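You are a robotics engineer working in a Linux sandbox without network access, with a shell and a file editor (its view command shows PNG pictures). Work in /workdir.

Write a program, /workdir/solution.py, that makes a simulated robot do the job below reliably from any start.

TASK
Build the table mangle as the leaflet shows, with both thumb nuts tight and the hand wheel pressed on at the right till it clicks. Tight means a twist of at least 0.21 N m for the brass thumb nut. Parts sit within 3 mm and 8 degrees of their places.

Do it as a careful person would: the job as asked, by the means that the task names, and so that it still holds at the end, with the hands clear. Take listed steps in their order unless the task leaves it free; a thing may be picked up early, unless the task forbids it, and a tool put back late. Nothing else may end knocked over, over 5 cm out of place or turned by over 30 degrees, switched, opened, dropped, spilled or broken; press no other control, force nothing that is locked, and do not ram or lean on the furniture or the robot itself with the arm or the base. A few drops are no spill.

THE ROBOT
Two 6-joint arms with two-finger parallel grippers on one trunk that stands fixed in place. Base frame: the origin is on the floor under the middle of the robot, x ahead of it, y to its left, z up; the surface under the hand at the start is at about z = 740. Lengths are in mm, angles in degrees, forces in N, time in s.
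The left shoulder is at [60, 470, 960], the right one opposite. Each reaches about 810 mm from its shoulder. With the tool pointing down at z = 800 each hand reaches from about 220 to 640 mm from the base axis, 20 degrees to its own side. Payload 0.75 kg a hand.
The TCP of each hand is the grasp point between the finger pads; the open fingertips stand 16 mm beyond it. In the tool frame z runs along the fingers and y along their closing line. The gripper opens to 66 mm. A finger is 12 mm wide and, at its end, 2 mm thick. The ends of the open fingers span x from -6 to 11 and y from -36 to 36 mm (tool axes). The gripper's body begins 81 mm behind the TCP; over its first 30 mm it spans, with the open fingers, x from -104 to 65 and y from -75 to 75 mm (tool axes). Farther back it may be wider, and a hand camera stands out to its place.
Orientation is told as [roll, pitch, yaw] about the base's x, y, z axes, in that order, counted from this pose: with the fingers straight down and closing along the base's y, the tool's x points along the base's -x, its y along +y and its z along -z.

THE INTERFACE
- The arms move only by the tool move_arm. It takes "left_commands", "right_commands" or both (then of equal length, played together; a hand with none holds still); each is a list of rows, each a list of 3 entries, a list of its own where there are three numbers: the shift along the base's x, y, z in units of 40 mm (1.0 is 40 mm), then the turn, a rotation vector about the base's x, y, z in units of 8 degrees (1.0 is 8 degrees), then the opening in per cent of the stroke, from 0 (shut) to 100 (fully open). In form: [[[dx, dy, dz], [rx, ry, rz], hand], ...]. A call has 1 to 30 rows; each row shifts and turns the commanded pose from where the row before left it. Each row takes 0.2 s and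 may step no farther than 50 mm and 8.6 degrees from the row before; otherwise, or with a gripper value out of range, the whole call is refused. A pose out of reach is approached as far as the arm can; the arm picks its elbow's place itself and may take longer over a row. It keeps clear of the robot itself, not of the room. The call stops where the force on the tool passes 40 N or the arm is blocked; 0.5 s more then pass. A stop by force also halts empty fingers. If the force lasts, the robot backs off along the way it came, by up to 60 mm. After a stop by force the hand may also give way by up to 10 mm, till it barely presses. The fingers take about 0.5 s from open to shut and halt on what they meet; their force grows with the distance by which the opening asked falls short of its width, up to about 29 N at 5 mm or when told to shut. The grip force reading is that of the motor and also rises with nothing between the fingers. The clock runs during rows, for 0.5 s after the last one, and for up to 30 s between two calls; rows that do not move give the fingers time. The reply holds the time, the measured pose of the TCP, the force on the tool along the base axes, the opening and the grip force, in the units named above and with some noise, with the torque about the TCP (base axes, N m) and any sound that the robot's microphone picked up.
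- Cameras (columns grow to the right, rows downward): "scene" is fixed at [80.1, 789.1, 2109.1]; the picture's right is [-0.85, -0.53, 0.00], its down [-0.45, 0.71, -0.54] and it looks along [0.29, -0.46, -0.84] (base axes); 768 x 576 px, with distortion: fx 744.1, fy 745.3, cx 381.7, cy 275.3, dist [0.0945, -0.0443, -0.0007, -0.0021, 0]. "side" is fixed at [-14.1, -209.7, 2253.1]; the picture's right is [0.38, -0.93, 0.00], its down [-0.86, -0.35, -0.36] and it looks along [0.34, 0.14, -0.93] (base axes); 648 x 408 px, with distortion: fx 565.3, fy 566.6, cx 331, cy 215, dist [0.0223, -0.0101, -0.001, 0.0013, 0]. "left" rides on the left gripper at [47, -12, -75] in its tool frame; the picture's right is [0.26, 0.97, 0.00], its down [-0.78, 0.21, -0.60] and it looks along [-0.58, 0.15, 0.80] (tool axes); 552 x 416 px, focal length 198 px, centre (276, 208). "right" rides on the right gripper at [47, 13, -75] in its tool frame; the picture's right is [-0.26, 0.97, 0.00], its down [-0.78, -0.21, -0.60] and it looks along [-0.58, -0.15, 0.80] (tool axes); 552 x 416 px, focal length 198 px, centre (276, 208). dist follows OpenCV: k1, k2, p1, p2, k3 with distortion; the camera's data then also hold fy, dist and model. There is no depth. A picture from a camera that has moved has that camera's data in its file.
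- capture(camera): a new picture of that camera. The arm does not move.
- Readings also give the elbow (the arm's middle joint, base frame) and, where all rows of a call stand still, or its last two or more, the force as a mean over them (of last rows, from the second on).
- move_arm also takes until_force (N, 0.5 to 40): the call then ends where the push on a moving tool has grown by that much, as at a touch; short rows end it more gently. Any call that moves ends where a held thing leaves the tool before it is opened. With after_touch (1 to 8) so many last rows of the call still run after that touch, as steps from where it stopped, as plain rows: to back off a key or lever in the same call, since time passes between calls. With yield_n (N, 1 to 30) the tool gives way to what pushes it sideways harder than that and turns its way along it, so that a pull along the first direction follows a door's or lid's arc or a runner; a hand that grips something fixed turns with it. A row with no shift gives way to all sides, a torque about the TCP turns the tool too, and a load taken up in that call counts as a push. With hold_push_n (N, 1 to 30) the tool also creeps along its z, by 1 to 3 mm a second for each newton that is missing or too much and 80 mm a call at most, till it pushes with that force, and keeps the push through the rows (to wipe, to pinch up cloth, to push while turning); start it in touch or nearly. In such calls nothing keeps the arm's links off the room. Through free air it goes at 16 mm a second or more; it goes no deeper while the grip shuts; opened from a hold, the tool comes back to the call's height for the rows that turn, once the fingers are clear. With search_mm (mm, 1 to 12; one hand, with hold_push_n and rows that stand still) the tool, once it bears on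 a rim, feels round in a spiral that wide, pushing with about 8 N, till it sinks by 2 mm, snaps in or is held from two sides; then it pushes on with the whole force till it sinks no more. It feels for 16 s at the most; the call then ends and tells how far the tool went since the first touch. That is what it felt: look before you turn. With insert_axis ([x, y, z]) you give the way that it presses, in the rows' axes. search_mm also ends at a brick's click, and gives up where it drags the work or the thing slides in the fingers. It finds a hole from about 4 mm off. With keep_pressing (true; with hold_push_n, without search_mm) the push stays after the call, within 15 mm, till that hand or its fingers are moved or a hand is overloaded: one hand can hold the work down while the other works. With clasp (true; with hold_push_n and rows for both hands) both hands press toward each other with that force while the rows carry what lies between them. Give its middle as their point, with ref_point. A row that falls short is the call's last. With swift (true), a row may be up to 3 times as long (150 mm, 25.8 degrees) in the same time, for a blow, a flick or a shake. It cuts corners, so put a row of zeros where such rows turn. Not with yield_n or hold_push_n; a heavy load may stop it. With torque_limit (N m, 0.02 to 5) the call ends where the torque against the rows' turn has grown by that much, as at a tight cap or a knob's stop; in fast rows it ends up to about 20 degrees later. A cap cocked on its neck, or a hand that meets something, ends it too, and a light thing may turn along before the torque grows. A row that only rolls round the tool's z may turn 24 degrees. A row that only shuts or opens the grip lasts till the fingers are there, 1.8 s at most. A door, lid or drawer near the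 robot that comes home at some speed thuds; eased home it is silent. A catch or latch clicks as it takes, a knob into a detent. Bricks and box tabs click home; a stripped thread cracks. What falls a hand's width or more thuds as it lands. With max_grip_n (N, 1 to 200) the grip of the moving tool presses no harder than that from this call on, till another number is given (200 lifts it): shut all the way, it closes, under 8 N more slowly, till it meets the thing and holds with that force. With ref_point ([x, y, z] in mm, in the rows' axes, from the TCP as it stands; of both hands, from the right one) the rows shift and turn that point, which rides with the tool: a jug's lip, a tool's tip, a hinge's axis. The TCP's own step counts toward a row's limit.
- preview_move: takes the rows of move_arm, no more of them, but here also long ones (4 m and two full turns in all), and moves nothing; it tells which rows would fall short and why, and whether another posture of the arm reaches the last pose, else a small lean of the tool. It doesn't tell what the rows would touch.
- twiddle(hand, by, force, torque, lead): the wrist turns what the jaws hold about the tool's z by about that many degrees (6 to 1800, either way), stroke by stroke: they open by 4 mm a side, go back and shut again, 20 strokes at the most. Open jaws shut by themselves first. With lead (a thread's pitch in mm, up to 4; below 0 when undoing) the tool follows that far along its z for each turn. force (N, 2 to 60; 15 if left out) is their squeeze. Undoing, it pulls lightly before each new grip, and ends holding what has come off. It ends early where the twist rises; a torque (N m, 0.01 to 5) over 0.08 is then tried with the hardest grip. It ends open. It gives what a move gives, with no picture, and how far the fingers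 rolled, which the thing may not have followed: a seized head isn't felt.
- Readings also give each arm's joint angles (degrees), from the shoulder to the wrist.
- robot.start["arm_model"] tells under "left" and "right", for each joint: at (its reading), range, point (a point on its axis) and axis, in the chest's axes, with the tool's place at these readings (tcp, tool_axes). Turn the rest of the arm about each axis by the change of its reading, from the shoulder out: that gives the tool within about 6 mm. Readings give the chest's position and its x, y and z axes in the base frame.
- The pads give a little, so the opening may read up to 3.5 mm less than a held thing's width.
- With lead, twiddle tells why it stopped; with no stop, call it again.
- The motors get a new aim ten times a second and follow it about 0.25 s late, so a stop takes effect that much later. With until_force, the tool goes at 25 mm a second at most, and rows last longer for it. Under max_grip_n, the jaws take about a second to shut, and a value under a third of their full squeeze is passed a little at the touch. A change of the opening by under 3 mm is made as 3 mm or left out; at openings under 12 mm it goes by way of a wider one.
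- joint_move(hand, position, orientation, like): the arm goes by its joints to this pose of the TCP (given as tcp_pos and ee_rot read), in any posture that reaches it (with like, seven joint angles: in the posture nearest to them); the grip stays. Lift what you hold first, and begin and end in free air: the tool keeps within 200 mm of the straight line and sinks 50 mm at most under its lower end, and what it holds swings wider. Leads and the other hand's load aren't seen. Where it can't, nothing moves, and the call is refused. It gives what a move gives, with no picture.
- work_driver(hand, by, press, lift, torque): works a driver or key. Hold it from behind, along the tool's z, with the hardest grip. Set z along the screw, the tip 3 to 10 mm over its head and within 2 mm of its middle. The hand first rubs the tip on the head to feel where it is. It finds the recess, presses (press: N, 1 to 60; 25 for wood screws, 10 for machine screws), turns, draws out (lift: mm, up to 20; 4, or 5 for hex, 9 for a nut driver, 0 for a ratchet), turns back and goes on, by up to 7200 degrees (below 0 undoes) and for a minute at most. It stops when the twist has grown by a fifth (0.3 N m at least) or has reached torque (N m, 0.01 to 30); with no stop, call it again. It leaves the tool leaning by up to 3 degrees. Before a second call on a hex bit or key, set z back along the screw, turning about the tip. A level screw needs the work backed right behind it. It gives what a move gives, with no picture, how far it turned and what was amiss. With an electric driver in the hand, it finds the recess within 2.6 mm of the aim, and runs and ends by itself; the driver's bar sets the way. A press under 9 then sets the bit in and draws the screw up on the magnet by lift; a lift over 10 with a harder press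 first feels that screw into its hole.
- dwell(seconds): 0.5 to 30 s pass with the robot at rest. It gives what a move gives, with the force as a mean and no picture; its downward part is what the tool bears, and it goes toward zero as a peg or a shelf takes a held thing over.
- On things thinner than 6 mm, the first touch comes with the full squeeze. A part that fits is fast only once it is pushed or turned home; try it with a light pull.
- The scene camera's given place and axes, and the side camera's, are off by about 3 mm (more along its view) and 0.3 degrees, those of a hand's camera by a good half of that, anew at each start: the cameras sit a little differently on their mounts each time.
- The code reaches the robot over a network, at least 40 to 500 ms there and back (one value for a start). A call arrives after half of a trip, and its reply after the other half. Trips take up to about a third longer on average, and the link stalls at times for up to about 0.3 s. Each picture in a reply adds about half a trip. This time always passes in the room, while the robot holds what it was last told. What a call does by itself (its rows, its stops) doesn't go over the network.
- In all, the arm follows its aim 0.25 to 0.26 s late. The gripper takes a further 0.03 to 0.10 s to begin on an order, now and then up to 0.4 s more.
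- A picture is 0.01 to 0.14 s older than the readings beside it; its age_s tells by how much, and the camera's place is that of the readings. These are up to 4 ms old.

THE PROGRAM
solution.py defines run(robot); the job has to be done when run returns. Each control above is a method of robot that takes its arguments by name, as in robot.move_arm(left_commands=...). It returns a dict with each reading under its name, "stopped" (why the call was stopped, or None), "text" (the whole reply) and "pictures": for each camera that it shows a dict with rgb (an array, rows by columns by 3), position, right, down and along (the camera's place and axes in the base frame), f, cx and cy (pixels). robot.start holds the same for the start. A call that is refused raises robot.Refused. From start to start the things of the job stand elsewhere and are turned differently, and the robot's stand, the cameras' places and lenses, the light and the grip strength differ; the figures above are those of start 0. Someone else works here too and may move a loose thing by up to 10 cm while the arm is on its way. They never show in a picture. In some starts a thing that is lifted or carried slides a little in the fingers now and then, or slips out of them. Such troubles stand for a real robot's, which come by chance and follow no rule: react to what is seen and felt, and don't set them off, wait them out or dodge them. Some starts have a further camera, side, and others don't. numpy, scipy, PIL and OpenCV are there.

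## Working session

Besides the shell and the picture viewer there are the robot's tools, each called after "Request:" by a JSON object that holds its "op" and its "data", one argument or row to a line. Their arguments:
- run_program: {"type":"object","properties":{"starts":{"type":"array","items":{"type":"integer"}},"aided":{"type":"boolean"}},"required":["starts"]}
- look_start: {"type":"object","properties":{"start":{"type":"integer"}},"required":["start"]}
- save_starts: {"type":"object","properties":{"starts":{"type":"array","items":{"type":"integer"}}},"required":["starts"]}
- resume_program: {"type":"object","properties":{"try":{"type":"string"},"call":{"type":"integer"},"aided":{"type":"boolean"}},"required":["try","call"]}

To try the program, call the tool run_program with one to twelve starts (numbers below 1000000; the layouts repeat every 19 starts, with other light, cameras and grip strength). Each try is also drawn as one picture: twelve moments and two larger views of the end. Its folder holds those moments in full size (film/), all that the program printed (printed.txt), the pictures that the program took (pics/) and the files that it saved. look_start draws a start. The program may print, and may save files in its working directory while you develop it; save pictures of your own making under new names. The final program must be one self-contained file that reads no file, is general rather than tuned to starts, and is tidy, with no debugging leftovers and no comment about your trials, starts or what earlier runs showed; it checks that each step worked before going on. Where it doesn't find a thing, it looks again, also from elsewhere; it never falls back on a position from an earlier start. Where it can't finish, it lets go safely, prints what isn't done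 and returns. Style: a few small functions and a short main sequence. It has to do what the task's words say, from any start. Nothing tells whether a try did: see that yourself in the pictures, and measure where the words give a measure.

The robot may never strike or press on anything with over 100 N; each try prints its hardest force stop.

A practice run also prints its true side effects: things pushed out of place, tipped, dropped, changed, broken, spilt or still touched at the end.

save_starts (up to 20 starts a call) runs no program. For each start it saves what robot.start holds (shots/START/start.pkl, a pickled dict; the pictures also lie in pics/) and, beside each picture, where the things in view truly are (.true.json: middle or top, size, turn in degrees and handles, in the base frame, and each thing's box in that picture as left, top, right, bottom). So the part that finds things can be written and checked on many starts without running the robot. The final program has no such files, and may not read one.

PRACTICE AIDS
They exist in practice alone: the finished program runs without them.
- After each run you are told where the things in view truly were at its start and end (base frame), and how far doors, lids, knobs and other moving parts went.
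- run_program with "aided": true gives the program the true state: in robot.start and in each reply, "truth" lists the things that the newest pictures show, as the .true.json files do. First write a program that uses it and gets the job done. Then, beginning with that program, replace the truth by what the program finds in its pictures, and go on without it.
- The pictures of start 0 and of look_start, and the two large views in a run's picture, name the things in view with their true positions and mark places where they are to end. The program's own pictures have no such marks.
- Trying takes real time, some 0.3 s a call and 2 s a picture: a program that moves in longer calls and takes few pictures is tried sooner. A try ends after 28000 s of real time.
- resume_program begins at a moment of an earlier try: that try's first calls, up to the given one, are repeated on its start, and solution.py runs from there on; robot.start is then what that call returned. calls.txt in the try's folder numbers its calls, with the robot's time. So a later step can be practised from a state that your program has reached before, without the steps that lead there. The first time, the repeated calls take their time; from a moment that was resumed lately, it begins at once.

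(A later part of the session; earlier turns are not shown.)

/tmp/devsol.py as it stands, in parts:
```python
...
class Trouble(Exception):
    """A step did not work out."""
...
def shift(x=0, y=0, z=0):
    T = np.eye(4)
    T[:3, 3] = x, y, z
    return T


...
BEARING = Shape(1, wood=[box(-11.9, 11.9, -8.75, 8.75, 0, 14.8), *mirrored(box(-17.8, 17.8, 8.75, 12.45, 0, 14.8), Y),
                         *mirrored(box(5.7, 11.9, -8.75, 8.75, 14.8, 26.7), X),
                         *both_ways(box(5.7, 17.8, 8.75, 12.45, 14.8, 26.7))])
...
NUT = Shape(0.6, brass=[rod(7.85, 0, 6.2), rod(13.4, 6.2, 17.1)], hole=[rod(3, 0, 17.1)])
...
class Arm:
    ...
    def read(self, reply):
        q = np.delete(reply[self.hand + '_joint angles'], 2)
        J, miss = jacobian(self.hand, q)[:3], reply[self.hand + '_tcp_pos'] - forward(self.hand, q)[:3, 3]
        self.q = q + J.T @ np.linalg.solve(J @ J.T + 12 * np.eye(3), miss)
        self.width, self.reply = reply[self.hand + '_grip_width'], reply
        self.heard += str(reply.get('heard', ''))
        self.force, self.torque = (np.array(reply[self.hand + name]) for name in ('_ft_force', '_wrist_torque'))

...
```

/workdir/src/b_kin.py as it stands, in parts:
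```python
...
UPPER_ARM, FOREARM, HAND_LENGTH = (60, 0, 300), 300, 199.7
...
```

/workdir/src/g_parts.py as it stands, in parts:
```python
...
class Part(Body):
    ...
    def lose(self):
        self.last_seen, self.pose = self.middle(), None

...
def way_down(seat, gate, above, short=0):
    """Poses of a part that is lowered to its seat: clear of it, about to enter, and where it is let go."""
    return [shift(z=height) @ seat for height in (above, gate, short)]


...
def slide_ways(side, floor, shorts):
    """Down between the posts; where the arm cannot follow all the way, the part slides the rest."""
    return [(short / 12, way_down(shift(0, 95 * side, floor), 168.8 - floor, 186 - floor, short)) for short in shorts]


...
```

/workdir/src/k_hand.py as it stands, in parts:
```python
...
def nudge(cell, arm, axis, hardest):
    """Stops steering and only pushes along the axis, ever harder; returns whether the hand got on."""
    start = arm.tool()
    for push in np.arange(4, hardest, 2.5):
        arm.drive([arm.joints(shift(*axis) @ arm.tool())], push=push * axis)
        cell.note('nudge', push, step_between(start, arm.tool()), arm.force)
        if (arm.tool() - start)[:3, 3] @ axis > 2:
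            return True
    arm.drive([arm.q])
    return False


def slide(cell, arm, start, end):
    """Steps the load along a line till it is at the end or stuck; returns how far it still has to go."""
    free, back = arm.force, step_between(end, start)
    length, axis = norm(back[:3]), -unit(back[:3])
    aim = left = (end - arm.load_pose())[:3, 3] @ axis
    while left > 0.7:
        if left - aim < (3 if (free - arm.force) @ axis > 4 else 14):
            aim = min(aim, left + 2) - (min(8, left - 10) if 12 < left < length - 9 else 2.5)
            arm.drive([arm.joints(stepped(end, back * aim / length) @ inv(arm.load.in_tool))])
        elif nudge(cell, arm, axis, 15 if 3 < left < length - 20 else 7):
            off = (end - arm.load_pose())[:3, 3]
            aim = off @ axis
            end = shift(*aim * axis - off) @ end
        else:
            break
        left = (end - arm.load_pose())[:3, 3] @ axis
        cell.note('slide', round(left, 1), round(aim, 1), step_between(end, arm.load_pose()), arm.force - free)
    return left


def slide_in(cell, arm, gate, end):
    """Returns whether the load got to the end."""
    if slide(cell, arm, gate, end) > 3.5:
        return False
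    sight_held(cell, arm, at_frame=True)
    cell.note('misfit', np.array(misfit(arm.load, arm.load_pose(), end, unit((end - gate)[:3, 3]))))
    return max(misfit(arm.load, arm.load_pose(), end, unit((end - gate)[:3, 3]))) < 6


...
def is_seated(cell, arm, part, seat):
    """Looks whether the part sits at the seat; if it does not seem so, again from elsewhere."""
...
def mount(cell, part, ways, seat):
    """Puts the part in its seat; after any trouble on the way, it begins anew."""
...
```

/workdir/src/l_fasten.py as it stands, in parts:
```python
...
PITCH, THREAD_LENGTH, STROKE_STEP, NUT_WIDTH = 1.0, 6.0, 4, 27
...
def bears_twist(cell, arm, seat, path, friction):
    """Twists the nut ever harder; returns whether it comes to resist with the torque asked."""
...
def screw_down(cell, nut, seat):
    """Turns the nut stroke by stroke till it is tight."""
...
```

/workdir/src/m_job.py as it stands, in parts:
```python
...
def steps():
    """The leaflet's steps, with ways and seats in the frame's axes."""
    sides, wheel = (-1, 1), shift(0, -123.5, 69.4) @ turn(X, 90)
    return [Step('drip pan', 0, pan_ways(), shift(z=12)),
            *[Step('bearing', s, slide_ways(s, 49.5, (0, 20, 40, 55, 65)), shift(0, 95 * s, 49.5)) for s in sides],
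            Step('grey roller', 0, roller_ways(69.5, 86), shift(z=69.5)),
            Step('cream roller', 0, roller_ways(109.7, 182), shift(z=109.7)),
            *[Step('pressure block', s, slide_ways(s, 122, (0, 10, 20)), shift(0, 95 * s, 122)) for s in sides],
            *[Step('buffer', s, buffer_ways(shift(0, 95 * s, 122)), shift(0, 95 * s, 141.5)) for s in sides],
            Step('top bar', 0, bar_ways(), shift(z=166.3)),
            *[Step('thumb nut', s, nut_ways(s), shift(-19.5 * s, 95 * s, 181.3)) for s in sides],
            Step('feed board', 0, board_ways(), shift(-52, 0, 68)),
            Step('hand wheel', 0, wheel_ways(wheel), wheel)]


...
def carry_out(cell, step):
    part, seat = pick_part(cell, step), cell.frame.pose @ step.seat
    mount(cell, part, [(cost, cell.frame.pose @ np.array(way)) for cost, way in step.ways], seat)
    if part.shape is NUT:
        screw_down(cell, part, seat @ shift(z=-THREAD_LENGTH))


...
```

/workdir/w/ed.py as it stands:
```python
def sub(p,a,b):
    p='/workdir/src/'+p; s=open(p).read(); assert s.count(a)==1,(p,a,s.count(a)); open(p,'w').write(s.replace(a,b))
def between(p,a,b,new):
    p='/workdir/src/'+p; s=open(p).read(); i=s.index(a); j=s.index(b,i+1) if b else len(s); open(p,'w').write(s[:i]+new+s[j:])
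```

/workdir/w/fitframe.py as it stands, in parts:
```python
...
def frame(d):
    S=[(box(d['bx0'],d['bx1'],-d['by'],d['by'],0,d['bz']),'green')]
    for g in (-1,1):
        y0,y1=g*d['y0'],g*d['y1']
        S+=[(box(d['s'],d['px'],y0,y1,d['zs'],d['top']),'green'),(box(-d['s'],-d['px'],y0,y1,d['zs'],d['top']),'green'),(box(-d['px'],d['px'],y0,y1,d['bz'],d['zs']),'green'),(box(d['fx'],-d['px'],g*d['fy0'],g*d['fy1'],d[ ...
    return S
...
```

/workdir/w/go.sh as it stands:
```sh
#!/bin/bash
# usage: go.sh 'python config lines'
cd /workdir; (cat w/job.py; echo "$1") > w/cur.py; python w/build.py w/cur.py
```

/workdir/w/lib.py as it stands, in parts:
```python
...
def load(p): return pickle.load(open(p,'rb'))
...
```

```bash
cd /workdir; cat src/l_fasten.py src/l_rest.py src/f_arm.py; cat w/job.py; cat w/sum.py; cat w/st.sh; cat w/out.sh
```

```text
# ---------------------------------------------------------------- screwing

PITCH, THREAD_LENGTH, STROKE_STEP, NUT_WIDTH = 1.0, 6.0, 4, 27
TIGHT = 0.27  # N m; the task's twist, with a margin for the reading


def longest_run(flags, most):
    """Indices of the longest run of true flags; of its middle, if it is longer than most."""
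    runs = [list(run) for flag, run in itertools.groupby(range(len(flags)), flags.__getitem__) if flag]
    run = max(runs, key=len, default=[])
    return run[max(0, (len(run) - most) // 2):][:most]


def plan_stroke(cell, nut, seat):
    """The arm, its bend and the tool poses of the longest clockwise stroke about the stud."""
    strokes, around = [], seat @ turn(Z, -np.arange(0, 480, STROKE_STEP)) @ shift(z=13)
    nut.pose = seat
    for arm, bend, roll, tilt in itertools.product(cell.arms.values(), (1, -1), (0, 180), range(0, 90, 4)):
        tools = around @ turn(Y, 180 - tilt) @ turn(Z, roll) @ shift(-PAD, 0, -10)
        q, clear = arm.joints(tools, bend), arm.joints(shift(z=THREAD_LENGTH) @ tools @ shift(z=-BACK_OFF), bend)
        good = ((leeway(q) > 2) & (leeway(clear) > 0) & (q[:, 2] > 27) & (q[:, 1] < 65)
                & (abs(np.gradient(q, axis=0)).max(1) < 15) & (abs(clear - q).max(1) < 45))
        if good.any():
            good[good] = cell.room(arm, q[good], NUT_WIDTH + WIDE, 4, with_other=False) > 2
            run = longest_run(good, 30)
            strokes.append((len(run) - tilt / 30, arm, bend, tools[run]))
    merit, *stroke = max(strokes, key=lambda stroke: stroke[0], default=[0])
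    if merit < 6:
        raise Trouble(f'no arm can turn the {nut.name}')
    return stroke


def twist(arm, seat):
    """The torque on the hand about the stud, the friction of the joints included."""
    return arm.torque[2] + np.cross((arm.tool() - seat)[:3, 3], arm.force)[2] / 1000


def bears_twist(cell, arm, seat, path, friction):
    """Twists the nut ever harder; returns whether it comes to resist with the torque asked."""
    arm.set_fingers(0)
    for q in path[2:14:2]:
        arm.drive([q])
        cell.note('twist', round(twist(arm, seat) - friction, 2), round(friction, 2), arm.torque[2], arm.force, arm.width)
        if twist(arm, seat) - friction > TIGHT:
            return True
    return False


def screw_down(cell, nut, seat):
    """Turns the nut stroke by stroke till it is tight."""
    arm, bend, tools = plan_stroke(cell, nut, seat)
    cell.note('stroke', arm.hand, bend, len(tools), np.degrees(np.arccos(-tools[0, 2, 2])))
    cell.park(cell.other(arm))
    arm.set_fingers(NUT_WIDTH + WIDE, max_grip_n=nut.squeeze)

    def stroke():
        return shift(z=max(THREAD_LENGTH - PITCH * nut.turns_done, 0)) @ tools

    cell.travel(arm, arm.joints(stroke()[0] @ shift(z=-BACK_OFF), bend))
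    arm.glide(stroke()[0])
    resists, tight, frictions = False, False, [0.1]
    while not tight and nut.turns_done < 10:
        path = arm.joints(stroke())
        miss = arm.settle(stroke()[0], np.array([3, 3, 3.5, 4, 4, 4]), 3)
        try:
            if resists:
                resists, tight = False, bears_twist(cell, arm, seat, path, np.median(frictions))
            else:
                arm.drive(path[1:], fingers=0, torque_limit=TIGHT)
                resists = twist(arm, seat) > np.median(frictions) + TIGHT / 2
                frictions += [] if resists else [twist(arm, seat)]
        except Stopped:
            resists = True
        reached = norm(path - arm.q, axis=1).argmin()
        nut.turns_done += reached * STROKE_STEP / 360
        cell.note('turn', round(nut.turns_done, 2), reached, miss[:3], round(twist(arm, seat), 2), arm.torque[2], arm.force, arm.width)
        arm.drive(path[reached::-1], fingers=NUT_WIDTH + WIDE)
    arm.glide(stroke()[0] @ shift(z=-BACK_OFF))
    if not (tight and is_seated(cell, arm, nut, seat)):
        raise Trouble(f'the {nut.name} did not come tight')
# ---------------------------------------------------------------- bringing the rollers within reach


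def set_aside(cell, part, keep_free):
    """Lays the part down near where it lies, clear of the bodies."""
    steps = grid(240, 20)
    places = pose_of(steps) @ part.pose
    order = np.argsort(norm(steps, axis=1))
    places = places[order[is_vacant(cell, part, places[order], keep_free)]][:12]
    if not len(places):
        raise Trouble(f'there is no room to set the {part.name} aside')
    lay(cell, part, fetch(cell, part, lifts(places, part.turns[:1])))


def slide_rest(cell, riders, step):
    """Slides the rest over the table by the step, holding the nearest roller down in it."""
    handle = min(riders[1:], key=lambda roller: roller.middle()[0])
    ways = [(0, [pose_of(step) @ handle.pose @ T, handle.pose @ T]) for T in handle.turns]
    moves = Moves('slide', cell, handle, handle.all_grips(), ways, WIDE)
    found = cheapest(np.zeros(2 * len(handle.grips)), [(moves, moves.hold, moves.hold)], 20)[1]
    if not found:
        raise Trouble('no arm can slide the roller rest')
    arm = found[0].arm
    cell.note('move', found[0])
    cell.park(cell.other(arm))
    grasp(cell, handle, found[0])
    arm.load, start = None, arm.tool()
    try:
        arm.glide(pose_of(step) @ start, 4, push=np.array([0, 0, -8]))
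        cell.note('slid', step_between(start, arm.tool()), step, arm.force)
    finally:
        for body in riders:
            body.pose = shift(*step_between(start, arm.tool())[:2]) @ body.pose
        arm.drive([arm.q], fingers=handle.held_width + WIDE)
        arm.glide(arm.tool() @ shift(z=-BACK_OFF))


def bring_near(cell, roller):
    """Gets the rest to where an arm can lift the roller off it, as near to its first place as may be."""
    riders = [cell.rest] + [part for part in cell.things() if part.shape in ROLLERS and not cell.holder(part)
                            and norm(part.middle() - cell.rest.middle()) < 70]
    steps = grid(150, 5)
    reach = np.min([norm((roller.middle() - shoulder(hand))[:2] + steps[:, :2], axis=1) for hand in SIDE], axis=0)
    astray, still = norm((cell.rest.pose - cell.rest_home)[:3, 3] + steps[:, :3], axis=1), ~steps.any(1)
    costs = np.where(reach < roller.lifting_reach + 5 * still, astray - 36 * still, np.inf)
    if roller not in riders or still[costs.argmin()]:
        return

    def brushes(thing, steps):
        return np.min([gaps(body.shape, pose_of(steps * share) @ body.pose, [thing], 8)
                       for body in riders for share in (0.25, 0.5, 0.75, 1)], axis=0) < 7

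    loose = [part for part in cell.things(*riders) if part in cell.parts and not part.seated]
    for thing in cell.things(*riders):
        costs[brushes(thing, steps)] += 15 if thing in loose else np.inf
    if costs.min() == np.inf:
        raise Trouble('there is no room to slide the roller rest')
    step = steps[costs.argmin()]
    cell.note('rest step', step, [part.name for part in loose if brushes(part, step[None])])
    for part in loose:
        if brushes(part, step[None]):
            set_aside(cell, part, [Body(body.shape, pose_of(step) @ body.pose) for body in riders])
    slide_rest(cell, riders, step)
# ---------------------------------------------------------------- moving one arm

STROKE = 66.0
ROW_GRAIN = np.repeat([0.1, 0.01], 3)  # to which the robot rounds a row's shift and turn
ARM_WEIGHTS = np.array([9.5, 6.9, 3.7])  # N, lumped at the elbow, the wrist and the TCP
SOFTNESS = np.array([0, 0.171, 0.14, 0.53, 0.4, 0])  # degrees that each joint sags under 1 N m
GIVE = np.array([0.8, 0.27, 0.3, 1.2, 0.37, 0])  # the same for what the hand pushes against
FRICTION, FRICTION_GROWTH = np.array([0.07, 0.29, 0.45, 0.19, 0.2, 0.14]), np.array([0, 0.082, 0, 0, 0, 0])
MOST_STRAIN = 11.2  # N m; near this torque the shoulder rises slowly, beyond it not at all
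MOST_WAIST_TORQUE = 7.7
ROUGH, FINE = np.array([4, 4, 6, 2, 2, 2]), np.array([1.5, 1.5, 2, 1.5, 1.5, 1.5])


class Stopped(Trouble):
    """The robot ended a move early."""


class Arm:
    """One arm. Poses are true ones; joint angles are as the arm reads them.

    A joint sags under its load, and only moves once its aim is far enough ahead to overcome
    its friction; so all aims lead by that much."""

    def __init__(self, robot, hand):
        self.robot, self.hand = robot, hand
        self.errors, self.drift, self.opening, self.load, self.heard = np.zeros(15), np.eye(4), 100, None, ''
        self.read(robot.start)
        self.forget_aim()
        picture = robot.start['pictures'][hand]
        self.focal, self.centre = picture['f'], np.array([picture['cx'], picture['cy']])
        self.mount = inv(forward(hand, self.q)) @ camera_pose(picture)
        self.table_tone = None

    def read(self, reply):
        q = np.delete(reply[self.hand + '_joint angles'], 2)
        J, miss = jacobian(self.hand, q)[:3], reply[self.hand + '_tcp_pos'] - forward(self.hand, q)[:3, 3]
        self.q = q + J.T @ np.linalg.solve(J @ J.T + 12 * np.eye(3), miss)
        self.width, self.reply = reply[self.hand + '_grip_width'], reply
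        self.heard += str(reply.get('heard', ''))
        self.force, self.torque = (np.array(reply[self.hand + name]) for name in ('_ft_force', '_wrist_torque'))

    def base(self):
        return self.drift @ shift(*self.errors[12:])

    def tool(self, q=None):
        return self.base() @ forward(self.hand, (self.q if q is None else q) + self.errors[:6])

    def load_pose(self):
        return self.tool() @ self.load.in_tool

    def joints(self, tool, bend=None):
        bend = self.q[4] if bend is None else bend
        return inverse(self.hand, inv(self.base()) @ tool, bend) - self.errors[:6]

    def camera_in_tool(self):
        return self.mount @ pose_of(self.errors[6:12])

    def pieces(self, q, width):
        """Shapes of the arm, with their poses at joint angles q and the spacing to test them at."""
        upper, fore, _, tool = (self.base() @ link for link in links(self.hand, q + self.errors[:6]))
        return [(UPPER_LINK, upper, 25), (FORE_LINK, fore, 12), *hand_pieces(self.hand, tool, width)]

    def bodies(self):
        return [Body(shape, pose) for shape, pose, _ in self.pieces(self.q, self.width)]

    def torques(self, q, load=None):
        """What each joint has to bear against gravity."""
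        load = load or self.load
        nudged = links(self.hand, np.asarray(q)[..., None, :] + 0.01 * np.eye(7, 6))[1:]
        energy = np.stack([link[..., 2, 3] for link in nudged], -1) @ (ARM_WEIGHTS + [0, 0, load.weight if load else 0])
        return np.degrees(energy[..., :6] - energy[..., 6:]) / 10

    def strain(self, q, load=None):
        return -self.torques(q, load)[..., 1]

    def aims(self, q, heading):
        """Joint aims that leave the arm at q, each joint having last moved the way of its heading."""
        torques = self.torques(q)
        return q + SOFTNESS * torques + heading * (FRICTION + FRICTION_GROWTH * abs(torques))

    def forget_aim(self):
        self.aim, self.aim_known, self.heading = forward(self.hand, self.q), False, np.zeros(6)

    def take_in(self, reply):
        self.read(reply)
        if reply['stopped'] or 'out of reach' in reply['text']:
            self.forget_aim()
        if reply['stopped']:
            raise Stopped(f'the {self.hand} arm was {reply["stopped"]}')

    def send(self, aims, lengths, fingers=None, **options):
        """Sets the fingers, if asked, and plays rows that lead through the poses; each takes at least its length in rows."""
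        rows = []
        if fingers is not None:
            self.opening = float(np.clip(100 * fingers / STROKE, 0, 100))
            rows.append([[0, 0, 0], [0, 0, 0], self.opening])
        for aim, length in zip(aims, lengths):
            step = step_between(self.aim, aim)
            for left in range(int(max(norm(step[:3]) / 48, norm(step[3:]) / 8.3, length)) + 1, 0, -1):
                step = np.round(step_between(self.aim, aim) / left / ROW_GRAIN) * ROW_GRAIN
                rows.append([(step[:3] / 40).tolist(), (step[3:] / 8).tolist(), self.opening])
                self.aim = stepped(self.aim, step)
        for i in range(0, len(rows), 30):
            try:
                self.take_in(self.robot.move_arm(**{self.hand + '_commands': rows[i:i + 30]}, **options))
            except self.robot.Refused as refusal:
                self.forget_aim()
                raise Trouble(f'the {self.hand} arm refused a move: {refusal}')

    def set_fingers(self, width, **options):
        self.send([self.aim], [0], width, **options)

    def drive(self, path, pace=0, push=np.zeros(3), **options):
        """Goes through the joint angles of the path; each takes one row, or pace rows if that is more.

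        The joints lead by as much more as they give way when the hand exerts the force push."""
        path = np.array(path)
        if np.isnan(path).any() or abs(np.diff([self.q, *path], axis=0)).max() > 45:
            raise Trouble(f'the {self.hand} arm cannot go that way')
        if not self.aim_known:
            self.joint_move(self.q)
        steps, headings = np.diff([self.q, *path], axis=0), []
        for step in steps:
            self.heading = np.where(abs(step) > 0.04 / len(path), np.sign(step), self.heading * 0.5 ** (1 / len(path)))
            headings.append(self.heading)
        rising_rate = np.maximum(2.2 * (MOST_STRAIN + 0.3 - self.strain(path)), 0.3)
        lead = GIVE * np.degrees(push @ jacobian(self.hand, path[-1])[:3]) / 1000
        self.send(forward(self.hand, self.aims(path, np.array(headings)) + lead),
                  np.maximum(-steps[:, 1] / rising_rate, pace - 1), **options)

    def joint_move(self, q):
        """Returns whether the robot took the move."""
        heading = np.clip(q - self.q, -1, 1)
        aim = self.aims(q, heading)
        tool = forward(self.hand, aim)
        angles = Rotation.from_matrix((tool @ turn(Y, 180))[:3, :3]).as_euler('xyz', degrees=True)
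        try:
            reply = self.robot.joint_move(hand=self.hand, position=tool[:3, 3].tolist(),
                                          orientation=angles.tolist(), like=np.insert(aim, 2, 0).tolist())
        except self.robot.Refused:
            return False
        self.aim, self.aim_known, self.heading = tool, True, heading
        self.take_in(reply)
        return True

    def swing(self, q):
        """Goes straight through joint space to joint angles nearby; by rows where the shoulder needs time."""
        heavy = q[1] < self.q[1] - 2 and self.strain([self.q, q]).max() > 9.8
        if heavy or not self.joint_move(q):
            self.drive(fill_in([self.q, q], 30)[1:])
        if abs(q - self.q).max() > 20:
            raise Trouble(f'the {self.hand} arm did not get where it was sent')

    def glide(self, goal, spacing=8, **options):
        """Goes straight to the tool pose, by about spacing mm a row."""
        start, step = self.tool(), step_between(self.tool(), goal)
        count = int(max(norm(step[:3]), 2 * norm(step[3:])) / spacing) + 1
        self.drive(self.joints(np.array([stepped(start, step * (k + 1) / count) for k in range(count)])), **options)

    def settle(self, goal, within=FINE, tries=6, point=np.eye(4)):
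        """Corrects until the pose point, which rides with the tool, is where the goal puts it.

        Returns the step that is left."""
        for k in range(tries + 1):
            here = self.tool() @ point
            miss = step_between(here, goal @ point)
            if norm(miss / within) < 1 or k == tries:
                return miss
            J = step_between(here, self.tool(self.q + 0.01 * np.eye(6)) @ point).T / 0.01 / within[:, None]
            damping = np.diag([1, 3, 1, 1, 1, 1]) * 0.06 / within[3] ** 2
            self.drive([self.q + np.linalg.solve(J.T @ J + damping, J.T @ (miss / within))])


def hand_pieces(hand, tool, width):
    return [(PALM[hand], tool, 9), *[(FINGER, pose, 4) for pose in finger_poses(tool, width)]]
def job(robot):
    c,k0=begin(robot,RESUME); FIX(c)
    for k,step in enumerate(steps()):
        if k<k0 or k in SKIP: continue
        snapshot(c,k)
        if k>LAST: return
        say('=====',k,step.name,step.side)
        try: carry_out(c,step)
        except Trouble as t:
            say('FAILED',t); snapshot(c,100+k); return
        finally: flush_sheet(str(k))
    clear_hands(c); say('ALL DONE')
RESUME=None; LAST=99; SKIP=[]; FIX=lambda c:None
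run=recorded(job)
"short summary of runs: sum.py 045"
import sys,glob,re
for d in sorted(glob.glob(f'/workdir/runs/{sys.argv[1]}*')):
    try: L=[l.rstrip() for l in open(d+'/printed.txt') if l.strip()]
    except FileNotFoundError: continue
    s=int(d.split('start')[-1]); out=[]; cur=None; low={}
    for l in L:
        m=re.match(r'\[(\d+) \d+s\] (.*)',l)
        if not m:
            if not l.startswith(' '): out.append('\n   !'+l[:110]+'\n  ')
            continue
        n,t=int(m[1]),m[2]
        if t.startswith('====='): out.append(f'| {t.split()[1]}@{n}')
        elif re.match('(take|lay|pass|slide):',t): out.append(t[0].upper())
        elif t.startswith('put:'): w=t.split(); out.append(f'{w[0][-1]}{w[3]}{w[4][-1]}')
        elif t.startswith('poke'): out[-1]+='*'
        elif t.startswith(('FAILED','ALL DONE')): out.append(t)
        elif t.startswith('EVENT') and 'torque grew' not in t: out.append(f'<{n} '+t[6:].replace('None','').replace('; the commanded pose is now the measured one','').strip()[:70]+'>')
        elif t.startswith('twist'): low['tw']=t.split()[1]
        elif t.startswith('press'): low['push']=t.split()[1]
        elif t.startswith('seat'): out.append('s'+re.search(r' 0\.(\d\d) ',t)[1]+''.join(f' {k}={v}' for k,v in low.items())); low={}
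    print(d.split('/')[-1],f'L{s%19}',' '.join(out).rstrip())
#!/bin/bash
# st.sh run step exclude width
awk "/===== $2 /{f=1} /== SNAP/{if(f)exit} f" /workdir/runs/$1/printed.txt | grep -vE "${3:-zzzz}" | sed -E 's/ sd \[.*//; s/\[ +/[/g; s/ +/ /g; s/ [0-9]+s\]//; s/^\[//' | cut -c1-${4:-130}
#!/bin/bash
# usage: out.sh [run] [exclude regex]
cd /workdir; r=${1:-$(ls runs | tail -1)}; r=$(ls -d runs/$r* | head -1); grep -v '^$' $r/printed.txt | grep -Ev "${2:-search|\] frame  |\] settle|\] glide}" | sed -e 's/ sd \[.*//' -e 's/^\[\([0-9]*\) [0-9]*s\]/\1/' -e 's/  */ /g' | cut -c1-${3:-150}
```

```bash
cd /workdir; cat src/i_plan.py; cat w/pl.py
```

```text
# ---------------------------------------------------------------- choosing arms and grips

BACK_OFF, WIDE, NARROW = 40, 14, 8  # how far the hand draws back; how far the fingers open to take and to let go
SIGHT_LINE = unit(np.array([-44, 0, 81.0]))  # of a hand camera to a held part; depth along it is seen poorly
Move = collections.namedtuple('Move', 'kind arm grip width bend way cost taker', defaults=[None])


def reach_cost(q):
    least = leeway(q).min(-1)
    return np.where(least > -1.5, 5 / (np.maximum(least, -1.5) + 3), np.inf)


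class Moves:
    """All arms, grips and wrist bends with which a part may go along one of the ways, or back along it.

    A cost is a hope until its move has been checked. A hold is the number of an arm and a grip."""

    def __init__(self, kind, cell, part, grips, ways, spare):
        self.kind, self.arms, self.spare, self.part = kind, list(cell.arms.values()), spare, part
        self.grips, self.widths, grip_costs, self.least_gaps = grips
        self.obstacles = cell.things(part) + [cell.table, PLATFORM] + cell.unseen
        way_costs, self.ways = (np.array(column) for column in zip(*ways))
        ends = self.ways[:, -1] @ self.grips[:, None]
        hopes = np.array([[reach_cost(arm.joints(ends, bend)[:, :, None]) for bend in (1, -1)] for arm in self.arms])
        self.arm, flipped, self.grip, self.way = np.nonzero(np.isfinite(hopes))
        self.bend, self.hold = 1 - 2 * flipped, 2 * self.grip + self.arm
        self.fee = way_costs[self.way] + grip_costs[self.grip] / 2
        if kind == 'put':
            sight = ends[self.grip, self.way, :3, :3] @ SIGHT_LINE
            ahead = unit(self.ways[:, -1, :3, 3] - self.ways[:, -2, :3, 3])[self.way]
            self.fee += 1.2 * norm(np.cross(sight, ahead), axis=1)
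        self.cost = self.fee + hopes[np.isfinite(hopes)] + 0.25
        self.checked = np.zeros(len(self.cost), bool)

    def check(self, chosen):
        for number, arm in enumerate(self.arms):
            i = chosen[self.arm[chosen] == number]
            way, g = self.ways[self.way[i]], self.grip[i]
            tools = np.insert(way, -1, (way[:, -2] + way[:, -1]) / 2, axis=1) @ self.grips[g, None]
            tools = np.concatenate([tools, tools[:, -1:] @ [shift(z=-BACK_OFF * k) for k in (0, 0.5, 1)]], 1)
            q, count = arm.joints(tools, self.bend[i, None]), tools.shape[1]
            opening = np.minimum(self.widths[g, None] + self.spare * (np.arange(count) >= count - 3), STROKE)
            gap = np.where(abs(np.diff(q, axis=1)).max((1, 2)) < 50, 12.0, 0)
            for coarse, k in itertools.product((6, 1), np.roll(range(count), 3)):
                alive = np.flatnonzero(gap > self.least_gaps[g])
                for shape, poses, spacing in arm.pieces(q[alive, k], opening[alive, k]):
                    gap[alive] = np.minimum(gap[alive], gaps(shape, poses, self.obstacles, spacing * coarse, 12))
            strain = arm.strain(q, None if self.kind == 'slide' else self.part).max(1)
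            cost = self.fee[i] + reach_cost(q) + 3 / np.maximum(gap, 1) + 2 * np.maximum(strain - MOST_STRAIN + 1, 0)
            self.cost[i] = np.where((gap > self.least_gaps[g]) & ((strain < MOST_STRAIN) | (self.kind == 'put')), cost, np.inf)
        self.checked[chosen] = True

    def move(self, i):
        g = self.grip[i]
        return Move(self.kind, self.arms[self.arm[i]], self.grips[g], self.widths[g], self.bend[i],
                    self.ways[self.way[i]], self.cost[i])


class Handovers:
    """Pairs of moves with which one arm may pass a part to the other in the air."""

    def __init__(self, cell, part, grips, wishes):
        u = cell.random.uniform
        poses = turn(Y, u(-50, 50, 40)) @ turn(Z, u(0, 360, 40)) @ turn(X, u(-15, 15, 40))
        poses[:, :3, 3] = u([380, -80, 980], [440, 80, 1040], (40, 3))
        self.moves = m = Moves('pass', cell, part, grips, [(0, [pose, pose]) for pose in poses], WIDE)
        pairs, palms = [np.zeros((2, 0), int)], m.grips[m.grip] @ [0, 0, -90, 1]
        for way, arm in itertools.product(range(40), range(2)):
            odds = [np.exp(-m.cost - wish[m.hold]) * (m.way == way) * (m.arm == (arm + k) % 2) for k, wish in enumerate(wishes)]
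            if min(map(np.sum, odds)) > 0:
                drawn = np.array([cell.random.choice(len(p), 20000, p=p / p.sum()) for p in odds])
                apart = norm(palms[drawn[0]] - palms[drawn[1]], axis=1) > 142
                pairs.append(np.unique(drawn[:, apart][:, :600], axis=1))
        self.giver, self.taker = np.hstack(pairs)
        self.cost, self.checked = m.cost[self.giver] + m.cost[self.taker], np.zeros(len(self.giver), bool)

    def check(self, chosen):
        m = self.moves
        for number in range(2):
            i = chosen[m.arm[self.giver[chosen]] == number]
            gap = np.full(len(i), 25.0)
            for backs in ((0, 0), (0, BACK_OFF), (BACK_OFF, 0)):
                alive, pieces = np.flatnonzero(gap > 12), []
                for arm, j, back in zip(np.roll(m.arms, number), (self.giver[i[alive]], self.taker[i[alive]]), backs):
                    q = arm.joints(m.ways[m.way[j], -1] @ m.grips[m.grip[j]] @ shift(z=-back), m.bend[j])
                    gap[alive] *= leeway(q) > 3
                    pieces.append(arm.pieces(np.nan_to_num(q), m.widths[m.grip[j]] + WIDE)[1:])
                for (a, at, spacing), (b, there, _) in itertools.product(*pieces):
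                    gap[alive] = np.minimum(gap[alive], gaps(a, inv(there) @ at, [Body(b, np.eye(4))], 3 * spacing, 25))
            self.cost[i] += np.where(gap > 12, 25 / np.maximum(gap, 1) - 1, np.inf)
        self.checked[chosen] = True

    def move(self, i):
        return self.moves.move(self.giver[i])._replace(taker=self.moves.move(self.taker[i]), cost=self.cost[i])


def least_by(keys, costs, count):
    least = np.full(count, np.inf)
    np.minimum.at(least, keys, costs)
    return least


def cheapest(start, chain, limit):
    """Cost and moves of the cheapest path through the chain, if it is under the limit.

    Each link is a table with the states that its moves lead from and to; start is the cost of each first state."""
    size = len(start) + 1000
    for turn_number in range(40):
        costs = [table.cost + 0.12 * turn_number * ~table.checked + 1e-9 * np.arange(len(table.cost)) for table, _, _ in chain]
        before, after = [start[chain[0][1]]], [0]
        for (_, _, out), (_, into, _), cost in zip(chain, chain[1:], costs):
            before.append(least_by(out, before[-1] + cost, size)[into])
        for (_, into, _), (_, _, out), cost in zip(chain[::-1], chain[-2::-1], costs[::-1]):
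            after.insert(0, least_by(into, after[0] + cost, size)[out])
        totals = [sum(terms) for terms in zip(before, costs, after)]
        if totals[0].min(initial=np.inf) > limit + 0.12 * turn_number * len(chain):
            break
        best = [(table, total.argmin()) for (table, _, _), total in zip(chain, totals)]
        if all(table.checked[i] for table, i in best):
            return totals[0].min(), [table.move(i) for table, i in best]
        for (table, _, _), total in zip(chain, totals):
            i = np.flatnonzero(~table.checked & (total < np.inf))
            table.check(i[np.argsort(total[i])[:int(80 * 1.5 ** min(turn_number, 10))]])
    return np.inf, None


def lifts(poses, turns):
    return [(0, [shift(z=30) @ pose @ T, pose @ T]) for pose in poses for T in turns]


def is_vacant(cell, part, places, keep_free=()):
    """At which of the poses the part would lie on the table, with room around it."""
    corners = carry(inv(cell.table.pose) @ places, part.shape.corners)
    inside = (corners[..., 0] > TABLE.corners[0, 0] + 3) & (abs(corners[..., 1]) < TABLE.corners[-1, 1] - 60)
    return inside.all(1) & (gaps(part.shape, places, [*cell.things(part), *keep_free], 8, 40) > 25)


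def free_places(cell, part, any_side=False):
    """Where the part may lie on the table, upright or on any side, near the front edge and between the arms."""
    rests = part.rests[1:] if part.shape in ROLLERS else part.rests if any_side else part.rests[:1]
    poses = [turn(Z, yaw) @ rest for rest in rests
             for yaw in range(0, 360 if rest[2, 2] < 0.99 else 1 if part.shape in (NUT, BUFFER) else 180, 20)]
    places = np.array([cell.table.pose @ shift(x, y) @ pose
                       for x, y, pose in itertools.product((-245, -220, -195), range(-220, 200, 30), poses)])
    return cell.random.permutation(places[is_vacant(cell, part, places)])[:min(10 + 6 * len(poses), 60 * len(rests))]


def route(cell, part, ways):
    """The moves that bring the part to the end of one of the ways: directly, or changing grip on the way."""
    ways, holder = [(cost, np.array(way) @ T) for cost, way in ways for T in part.turns], cell.holder(part)
    grips = part.all_grips()
    start, first, found = np.zeros(2 * len(part.grips)), [], (np.inf, None)
    if holder:
        held, number = [np.array([x]) for x in (inv(part.in_tool), part.held_width, 0, 0.3)], int(holder.hand == 'right')
        put = Moves('put', cell, part, held, ways, NARROW)
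        found = cheapest(np.where(np.arange(2) == number, 0, np.inf), [(put, put.hold, put.hold)], 20)
        if found[0] < 6:
            return found[1]
        grips = [np.concatenate(pair) for pair in zip(grips, held)]
        start = np.where(np.arange(len(start) + 2) == len(start) + number, 0, np.inf)
    else:
        take = Moves('take', cell, part, grips, lifts([part.pose], part.turns), WIDE)
        first = [(take, take.hold, take.hold)]
    put = Moves('put', cell, part, grips, ways, NARROW)
    last = [(put, put.hold, put.hold)]

    def consider(fee, middle):
        nonlocal found
        cost, moves = cheapest(start + fee, first + middle + last, min(found[0], 40))
        found = min(found, (cost, moves), key=lambda pair: pair[0])

    def laid(any_side):
        places, turns = free_places(cell, part, any_side), part.turns[::len(part.turns) // 12 or 1]
        lay = Moves('lay', cell, part, grips, lifts([*places, np.eye(4)], turns), WIDE)
        return [(lay, lay.hold, lay.way // len(turns)), (lay, lay.way // len(turns), lay.hold)]

    if not holder:
        consider(0, [])
    if found[0] > 7:
        consider(3, laid(False))
    if found[0] > 10 and part.shape.radius > 60:
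        sources = start + (least_by(take.hold, take.cost, len(start)) if first else 0)
        goals = least_by(put.hold, put.cost, len(start))
        for stages in ([sources, goals], [sources, np.zeros(len(start)), goals]):
            if found[0] > 4 + 4 * len(stages):
                tables = [Handovers(cell, part, grips, wishes) for wishes in itertools.pairwise(stages)]
                consider(4 * len(tables), [(h, h.moves.hold[h.giver], h.moves.hold[h.taker]) for h in tables])
    for times in (1, 2, 3):
        if not found[1]:
            consider(3 * times, laid(True) * times)
    if not found[1]:
        raise NoWay(f'no way to bring the {part.name} to its place')
    return found[1]
exec(open('/workdir/w/P.py').read())
L=load('/workdir/w/layouts.pkl'); t=time.time(); PARTS=make_parts(); print('make',time.time()-t,[(p.name,len(p.grips)) for p in PARTS[:10]])
def setup(s):
    st=load(f'/workdir/shots/{s}/start.pkl'); c=Cell(types.SimpleNamespace(start=st))
    c.frame.pose=c.table.pose=shift(*{5:(640,100),15:(640,100),1:(590,150)}.get(s,(590,100)),740)
    for a in c.arms.values(): a.q=PARKED.copy()
    c.parts=PARTS
    for p in PARTS: p.pose=None; p.seated=False
    for t in L[s]:
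        b=true_body(t); p=[p for p in PARTS if p.shape is b.shape and p.pose is None][0]; p.pose=b.pose
        if b.shape is CREAM_ROLLER: c.rest.pose=b.pose@shift(42.2,0,-28)
    c.unseen=[Body(LEAFLET_ZONE,c.frame.pose)]; return c
def all_steps(c):
    F=c.frame.pose; return [(s.name,[(k,F@np.array(w)) for k,w in s.ways],F@s.seat) for s in steps()]
def desc(o,seat=None):
    T=o.way[-1]@o.grip; q=o.arm.joints(o.way@o.grip,o.bend)
    return f"{o.kind}:{o.arm.hand[0]} c{o.cost:.1f} w{o.width:.0f} t{np.degrees(np.arccos(-T[2,2])):.0f} az{np.degrees(np.arctan2(T[1,2],T[0,2])):.0f}{'v^'[int(T[2,0]>0)]} L{leeway(q).min():.0f}"+(f' s{o.way[-1][2,3]-seat[2,3]:.0f}' if o.kind=='put' and seat is not None else '')+(' >'+desc(o.taker) if o.taker else '')
if __name__=='__main__':
  only=os.environ.get('ONLY')
  for s in map(int,sys.argv[1:]):
    c=setup(s); print('== layout',s)
    for name,ways,seat in all_steps(c):
        t=time.time(); ps=[p for p in c.parts if p.name==name and not p.seated]; p=min(ps,key=lambda p:p.pose[1,3])
        if not only or name.split()[-1] in only.split(','):
            try: txt=' | '.join(desc(m,seat) for m in route(c,p,ways))
            except Trouble as e: txt='--------'
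            print(f'{name:15s}{time.time()-t:4.1f}s',txt,flush=True)
        p.pose=seat; p.seated=True
```

```bash
cd /workdir; cat > /tmp/e1.py <<'EOF'
exec(open('/workdir/w/ed.py').read())
sub('k_hand.py',"if 12 < left < length - 9 else 2.5)","if 12 < left < length - 11 else 2)")
sub('k_hand.py',"15 if 3 < left < length - 20 else 7):","15 if 3 < left < length - 20 else 7 * (arm.load.play < 2)):")
sub('k_hand.py',"np.arange(4, hardest, 2.5)","np.arange(1.5, hardest, 2.5)")
sub('m_job.py',"(0, 20, 40, 55, 65)","(0, 20, 40, 55, 65, 75)")
sub('i_plan.py',"5 / (np.maximum(least, -1.5) + 3), np.inf)","5 / (np.maximum(least, -1.5) + 3) + np.maximum(-least, 0), np.inf)")
sub('l_fasten.py',"""    resists, tight, frictions = False, False, [0.1]
    while not tight and nut.turns_done < 10:""","""    resists, proofs, frictions, met = False, 0, [0.1], True
    while proofs < 2 and met and nut.turns_done < 10:""")
sub('l_fasten.py',"""                resists, tight = False, bears_twist(cell, arm, seat, path, np.median(frictions))
""","""                resists = bears_twist(cell, arm, seat, path, np.median(frictions))
                proofs = (proofs + 1) * resists
""")
sub('l_fasten.py',"""        reached = norm(path - arm.q, axis=1).argmin()
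        nut.turns_done += reached * STROKE_STEP / 360
""","""        reached, met = norm(path - arm.q, axis=1).argmin(), arm.width > NUT_WIDTH - 7
        nut.turns_done += max(reached, 3) * STROKE_STEP / 360
""")
sub('l_fasten.py',"""    if not (tight and is_seated(cell, arm, nut, seat)):
        raise Trouble(f'the {nut.name} did not come tight')
""","""    if proofs == 2:
        return is_seated(cell, arm, nut, seat)
    nut.turns_done, nut.seated = 0, is_seated(cell, arm, nut, seat @ shift(z=THREAD_LENGTH / 2))
    if not nut.seated:
        nut.lose()
    return False


def fasten(cell, nut, ways, seat):
    \"\"\"Sets the nut on its stud and screws it down; after any trouble, it goes on from where the nut is.\"\"\"
    for _ in range(4):
        if not nut.seated:
            mount(cell, nut, ways, seat)
        try:
            if screw_down(cell, nut, seat @ shift(z=-THREAD_LENGTH)):
                return
        except Trouble as trouble:
            print(trouble)
    raise Trouble(f'the {nut.name} did not come tight')
""")
sub('l_fasten.py','"""Turns the nut stroke by stroke till it is tight."""','"""Turns the nut stroke by stroke; returns whether it has come down and has twice proved tight."""')
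sub('m_job.py',"""    mount(cell, part, [(cost, cell.frame.pose @ np.array(way)) for cost, way in step.ways], seat)
    if part.shape is NUT:
        screw_down(cell, part, seat @ shift(z=-THREAD_LENGTH))
""","""    ways = [(cost, cell.frame.pose @ np.array(way)) for cost, way in step.ways]
    (fasten if part.shape is NUT else mount)(cell, part, ways, seat)
""")
EOF
python /tmp/e1.py; w/go.sh ""; (ONLY=bearing,block timeout 500 python w/pl.py 5 > /tmp/p5.txt 2>&1 &  ONLY=bearing,block timeout 500 python w/pl.py 15 > /tmp/p15.txt 2>&1; wait); cat /tmp/p5.txt /tmp/p15.txt | grep -v ^make
```

```text
2156 lines
== layout 5
bearing         0.5s take:l c2.6 w25 t66 az31^ L13 | put:l c11.1 w25 t66 az0^ L-1 s75
bearing         2.4s take:l c1.2 w25 t54 az-33v L18 | put:l c2.5 w25 t54 az0v L17 s0
pressure block  2.1s take:l c1.4 w25 t18 az-34v L6 | lay:l c1.1 w25 t18 az-60v L16 | lay:l c1.5 w25 t72 az-60v L21 | put:l c5.8 w25 t72 az0v L-0 s20
pressure block  1.4s take:l c1.1 w25 t24 az-20^ L21 | put:l c2.3 w25 t24 az0^ L19 s10
== layout 15
bearing         2.3s take:l c1.0 w25 t54 az11v L22 | lay:l c1.0 w25 t54 az-60v L27 | lay:l c1.2 w25 t72 az-60v L22 | put:l c10.8 w25 t72 az0v L-0 s75
bearing         2.8s take:l c1.0 w25 t54 az38^ L25 | put:l c1.8 w25 t54 az0^ L17 s0
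pressure block  2.1s take:l c1.0 w25 t0 az167v L16 | lay:l c0.9 w25 t0 az-60v L32 | lay:l c1.5 w25 t72 az-60v L21 | put:l c5.8 w25 t72 az0v L-0 s20
pressure block  1.9s take:l c1.3 w25 t30 az27^ L11 | put:l c2.2 w25 t30 az0^ L23 s10
```

```bash
cd /workdir; cat > /tmp/e1.py <<'EOF'
exec(open('/workdir/w/ed.py').read())
sub('m_job.py',"(0, 20, 40, 55, 65, 75)","(0, 20, 40, 55, 65, 75, 90)")
sub('g_parts.py',"[(short / 12, way_down(shift(0, 95","[(short / 12 + (short > 80), way_down(shift(0, 95")
sub('k_hand.py','''    """Returns whether the load got to the end."""
    if slide(cell, arm, gate, end) > 3.5:
        return False
''','''    """Returns whether the load got to the end; for a bearing it will do to be well within its slot."""
    left = slide(cell, arm, gate, end)
    if arm.load.shape is BEARING and left < (gate - end)[2, 3] - 25:
        end = shift(z=left) @ end
    elif left > 3.5:
        return False
''')
EOF
python /tmp/e1.py; w/go.sh ""; cat src/b_kin.py | sed -n 1,70p
```

```text
2159 lines
# ---------------------------------------------------------------- kinematics

SIDE = {'left': -1, 'right': 1}
UPPER_ARM, FOREARM, HAND_LENGTH = (60, 0, 300), 300, 199.7


def shoulder(hand):
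    return np.array([60, -470 * SIDE[hand], 960.0])


def links(hand, q):
    """Poses of upper arm, forearm, wrist and tool for joint angles q."""
    s, q = SIDE[hand], np.moveaxis(np.asarray(q, float), -1, 0)
    upper = shift(*shoulder(hand)) @ turn(Z, s * q[0]) @ turn(Y, q[1])
    fore = upper @ shift(*UPPER_ARM) @ turn(Y, q[2])
    wrist = fore @ shift(z=FOREARM) @ turn(Z, s * q[3]) @ turn(Y, q[4])
    return upper, fore, wrist, wrist @ turn(Z, s * q[5]) @ shift(z=HAND_LENGTH)


def forward(hand, q):
    return links(hand, q)[3]


def inverse(hand, T, bend):
    """Joint angles for tool pose(s) T, the wrist bent by the sign of bend; NaN if out of reach."""
    s, a, b = SIDE[hand], norm(UPPER_ARM), FOREARM
    w = T[..., :3, 3] - HAND_LENGTH * T[..., :3, 2] - shoulder(hand)
    d, crook = norm(w, axis=-1), np.arctan2(UPPER_ARM[0], UPPER_ARM[2])
    with np.errstate(invalid='ignore'):
        elbow = np.arccos((d * d - a * a - b * b) / (2 * a * b)) + crook
        lift = np.arccos(w[..., 2] / d) - np.arccos((d * d + a * a - b * b) / (2 * a * d)) - crook
    waist = np.arctan2(w[..., 1], w[..., 0])
    M = turn(Y, -np.degrees(lift + elbow)) @ turn(Z, -np.degrees(waist)) @ T
    k = np.where(np.asarray(bend) < 0, -1, 1)
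    return np.degrees(np.stack([s * waist, lift, elbow,
                                s * np.arctan2(k * M[..., 1, 2], k * M[..., 0, 2]),
                                k * np.arccos(np.clip(M[..., 2, 2], -1, 1)),
                                s * np.arctan2(k * M[..., 2, 1], -k * M[..., 2, 0])], -1))


def jacobian(hand, q):
    """Tool step per degree of each joint (6 x 6)."""
    return step_between(forward(hand, q), forward(hand, q + 0.01 * np.eye(6))).T / 0.01


def stages(a, b):
    """Stops on the way between two rows of joint angles, close enough to leave no doubt of the posture.

    The wrist passes its straight position with the other joints at rest."""
    corners = [a, b]
    if a[4] * b[4] < 0:
        straight, bend = a + (b - a) * a[4] / (a[4] - b[4]), np.eye(6)[4] * 9 * np.sign(a[4])
        corners = [a, straight + bend, straight - bend, b]
    return [q for u, v in itertools.pairwise(corners)
            for q in np.linspace(u, v, int((abs(v - u) / [45, 30, 45, 55, 55, 100]).max()) + 2)[1:]]


def fill_in(stops, spacing):
    """Rows of joint angles along the stops, such that the hand moves by about spacing mm a row."""
    levers = np.radians([800, 800, 500, 250, 250, 120])
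    return np.vstack([stops[0], *[np.linspace(a, b, int(norm((b - a) * levers) / spacing) + 2)[1:]
                                  for a, b in itertools.pairwise(stops)]])


def leeway(q):
    """Degrees left to the nearest joint limit or singular posture; negative if there are none."""
    q = np.moveaxis(q, -1, 0)
    room = [110 - abs(q[0]), 68 - q[1], q[1] + 60, q[2] - 18, 160 - q[2], 168 - abs(q[3]),
            abs(q[4]) - 10, 116 - q[4], q[4] + 98, 168 - abs(q[5])]
    return np.nan_to_num(np.min(room, axis=0), nan=-99)
```

```bash
cd /workdir; cat > /tmp/e1.py <<'EOF'
exec(open('/workdir/w/ed.py').read())
sub('b_kin.py','''    d, crook = norm(w, axis=-1), np.arctan2(UPPER_ARM[0], UPPER_ARM[2])
''','''    span, crook = norm(w, axis=-1), np.arctan2(UPPER_ARM[0], UPPER_ARM[2])
    d = np.where(span < a + b + 4, np.minimum(span, a + b - 0.2), np.nan)
''')
sub('b_kin.py',"np.arccos(w[..., 2] / d)","np.arccos(w[..., 2] / span)")
sub('b_kin.py',"NaN if out of reach.","NaN if well out of reach.")
EOF
python /tmp/e1.py; w/go.sh ""; grep -n "isnan\|nan_to\|isfinite" src/*.py | cut -c1-170; df -h /workdir | tail -1; du -sh runs
```

```text
2160 lines
src/b_kin.py:71:    return np.nan_to_num(np.min(room, axis=0), nan=-99)
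src/f_arm.py:118:        if np.isnan(path).any() or abs(np.diff([self.q, *path], axis=0)).max() > 45:
src/h_cell.py:69:        room = self.room(arm, np.nan_to_num(ways).reshape(-1, 6), far=margin).reshape(len(ways), -1)
src/h_cell.py:90:        if np.isnan(goal).any():
src/i_plan.py:25:        self.arm, flipped, self.grip, self.way = np.nonzero(np.isfinite(hopes))
src/i_plan.py:32:        self.cost = self.fee + hopes[np.isfinite(hopes)] + 0.25
src/i_plan.py:87:                    pieces.append(arm.pieces(np.nan_to_num(q), m.widths[m.grip[j]] + WIDE)[1:])
/dev/vda        252G  3.9G   78G   5% /
2.4G	runs
```

Request:
{"op": "run_program", "data": {
  "starts": [72,63]
}}

```text
start 72: the program ran to its end; ended at 367 s after 182 calls; force stops 0; side effects: none; picture: runs/052_start72/film.png
truly, at the start (base frame, mm): drip pan middle [441.0, -281.0, 752.0], turned -91.0 degrees; wooden bearing middle [436.0, 258.0, 753.0], turned -52.0 degrees; pressure block middle [427.0, 69.0, 754.0], turned -103.0 degrees; rubber buffer middle [459.0, -102.0, 752.0], turned -95.0 degrees; wooden bearing middle [525.0, 191.0, 753.0], turned -79.0 degrees; pressure block middle [521.0, 107.0, 754.0], turned -63.0 degrees; rubber buffer middle [412.0, -63.0, 752.0], turned -97.0 degrees; grey roller middle [740.0, 360.0, 768.0], turned 150.0 degrees; cream roller middle [673.0, 414.0, 768.0], turned -30.0 degrees; top bar middle [535.0, 432.0, 753.0], turned -94.0 degrees; feed board middle [425.0, 422.0, 746.0], turned -86.0 degrees; brass thumb nut middle [574.0, -213.0, 748.0], turned -80.0 degrees; brass thumb nut middle [509.0, -148.0, 748.0], turned -73.0 degrees; hand wheel middle [700.0, -268.0, 757.0], turned -126.0 degrees
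truly, at the end (base frame, mm): drip pan middle [576.0, -265.0, 763.0], turned -79.0 degrees; wooden bearing middle [436.0, 258.0, 753.0], turned -52.0 degrees; pressure block middle [427.0, 69.0, 754.0], turned -103.0 degrees; rubber buffer middle [459.0, -102.0, 752.0], turned -95.0 degrees; wooden bearing middle [525.0, 191.0, 753.0], turned -79.0 degrees; pressure block middle [521.0, 107.0, 754.0], turned -63.0 degrees; rubber buffer middle [412.0, -63.0, 752.0], turned -97.0 degrees; grey roller middle [740.0, 360.0, 768.0], turned 150.0 degrees; cream roller middle [673.0, 414.0, 768.0], turned -30.0 degrees; top bar middle [535.0, 432.0, 753.0], turned -94.0 degrees; feed board middle [425.0, 422.0, 746.0], turned -86.0 degrees; brass thumb nut middle [583.0, -210.0, 749.0], turned -74.0 degrees; brass thumb nut middle [509.0, -148.0, 748.0], turned -73.0 degrees; hand wheel middle [700.0, -268.0, 757.0], turned -126.0 degrees

start 63: the program ran to its end; ended at 2257 s after 1336 calls; force stops 0; side effects: none; picture: runs/052_start63/film.png
truly, at the start (base frame, mm): drip pan middle [436.0, -271.0, 752.0], turned -80.0 degrees; wooden bearing middle [406.0, 271.0, 753.0], turned -59.0 degrees; pressure block middle [461.0, 168.0, 754.0], turned -83.0 degrees; rubber buffer middle [506.0, -192.0, 752.0], turned -88.0 degrees; wooden bearing middle [389.0, 177.0, 753.0], turned -110.0 degrees; pressure block middle [381.0, 58.0, 754.0], turned -102.0 degrees; rubber buffer middle [475.0, -32.0, 752.0], turned -126.0 degrees; grey roller middle [775.0, 299.0, 768.0], turned -152.0 degrees; cream roller middle [694.0, 271.0, 768.0], turned 28.0 degrees; top bar middle [524.0, 339.0, 753.0], turned -117.0 degrees; feed board middle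 [372.0, 459.0, 746.0], turned -93.0 degrees; brass thumb nut middle [596.0, -118.0, 748.0], turned -79.0 degrees; brass thumb nut middle [426.0, -145.0, 748.0], turned -70.0 degrees; hand wheel middle [598.0, -295.0, 757.0], turned -108.0 degrees
truly, at the end (base frame, mm): drip pan middle [589.0, 100.0, 764.0], turned -90.0 degrees; wooden bearing middle [590.0, 196.0, 803.0], turned -90.0 degrees; pressure block middle [590.0, 195.0, 876.0], turned -90.0 degrees; rubber buffer middle [589.0, 5.0, 894.0], turned -154.0 degrees; wooden bearing middle [590.0, 5.0, 803.0], turned -90.0 degrees; pressure block middle [590.0, 5.0, 876.0], turned 90.0 degrees; rubber buffer middle [590.0, 196.0, 894.0], turned -60.0 degrees; grey roller middle [590.0, 87.0, 810.0], turned 0.0 degrees; cream roller middle [590.0, 101.0, 850.0], turned 0.0 degrees; top bar middle [590.0, 100.0, 920.0], turned 90.0 degrees; feed board middle [537.0, 99.0, 814.0], turned 90.0 degrees; brass thumb nut middle [571.0, 195.0, 924.0], turned -27.0 degrees; brass thumb nut middle [610.0, 5.0, 924.0], turned -30.0 degrees; hand wheel middle [590.0, -39.0, 810.0], turned -180.0 degrees
```

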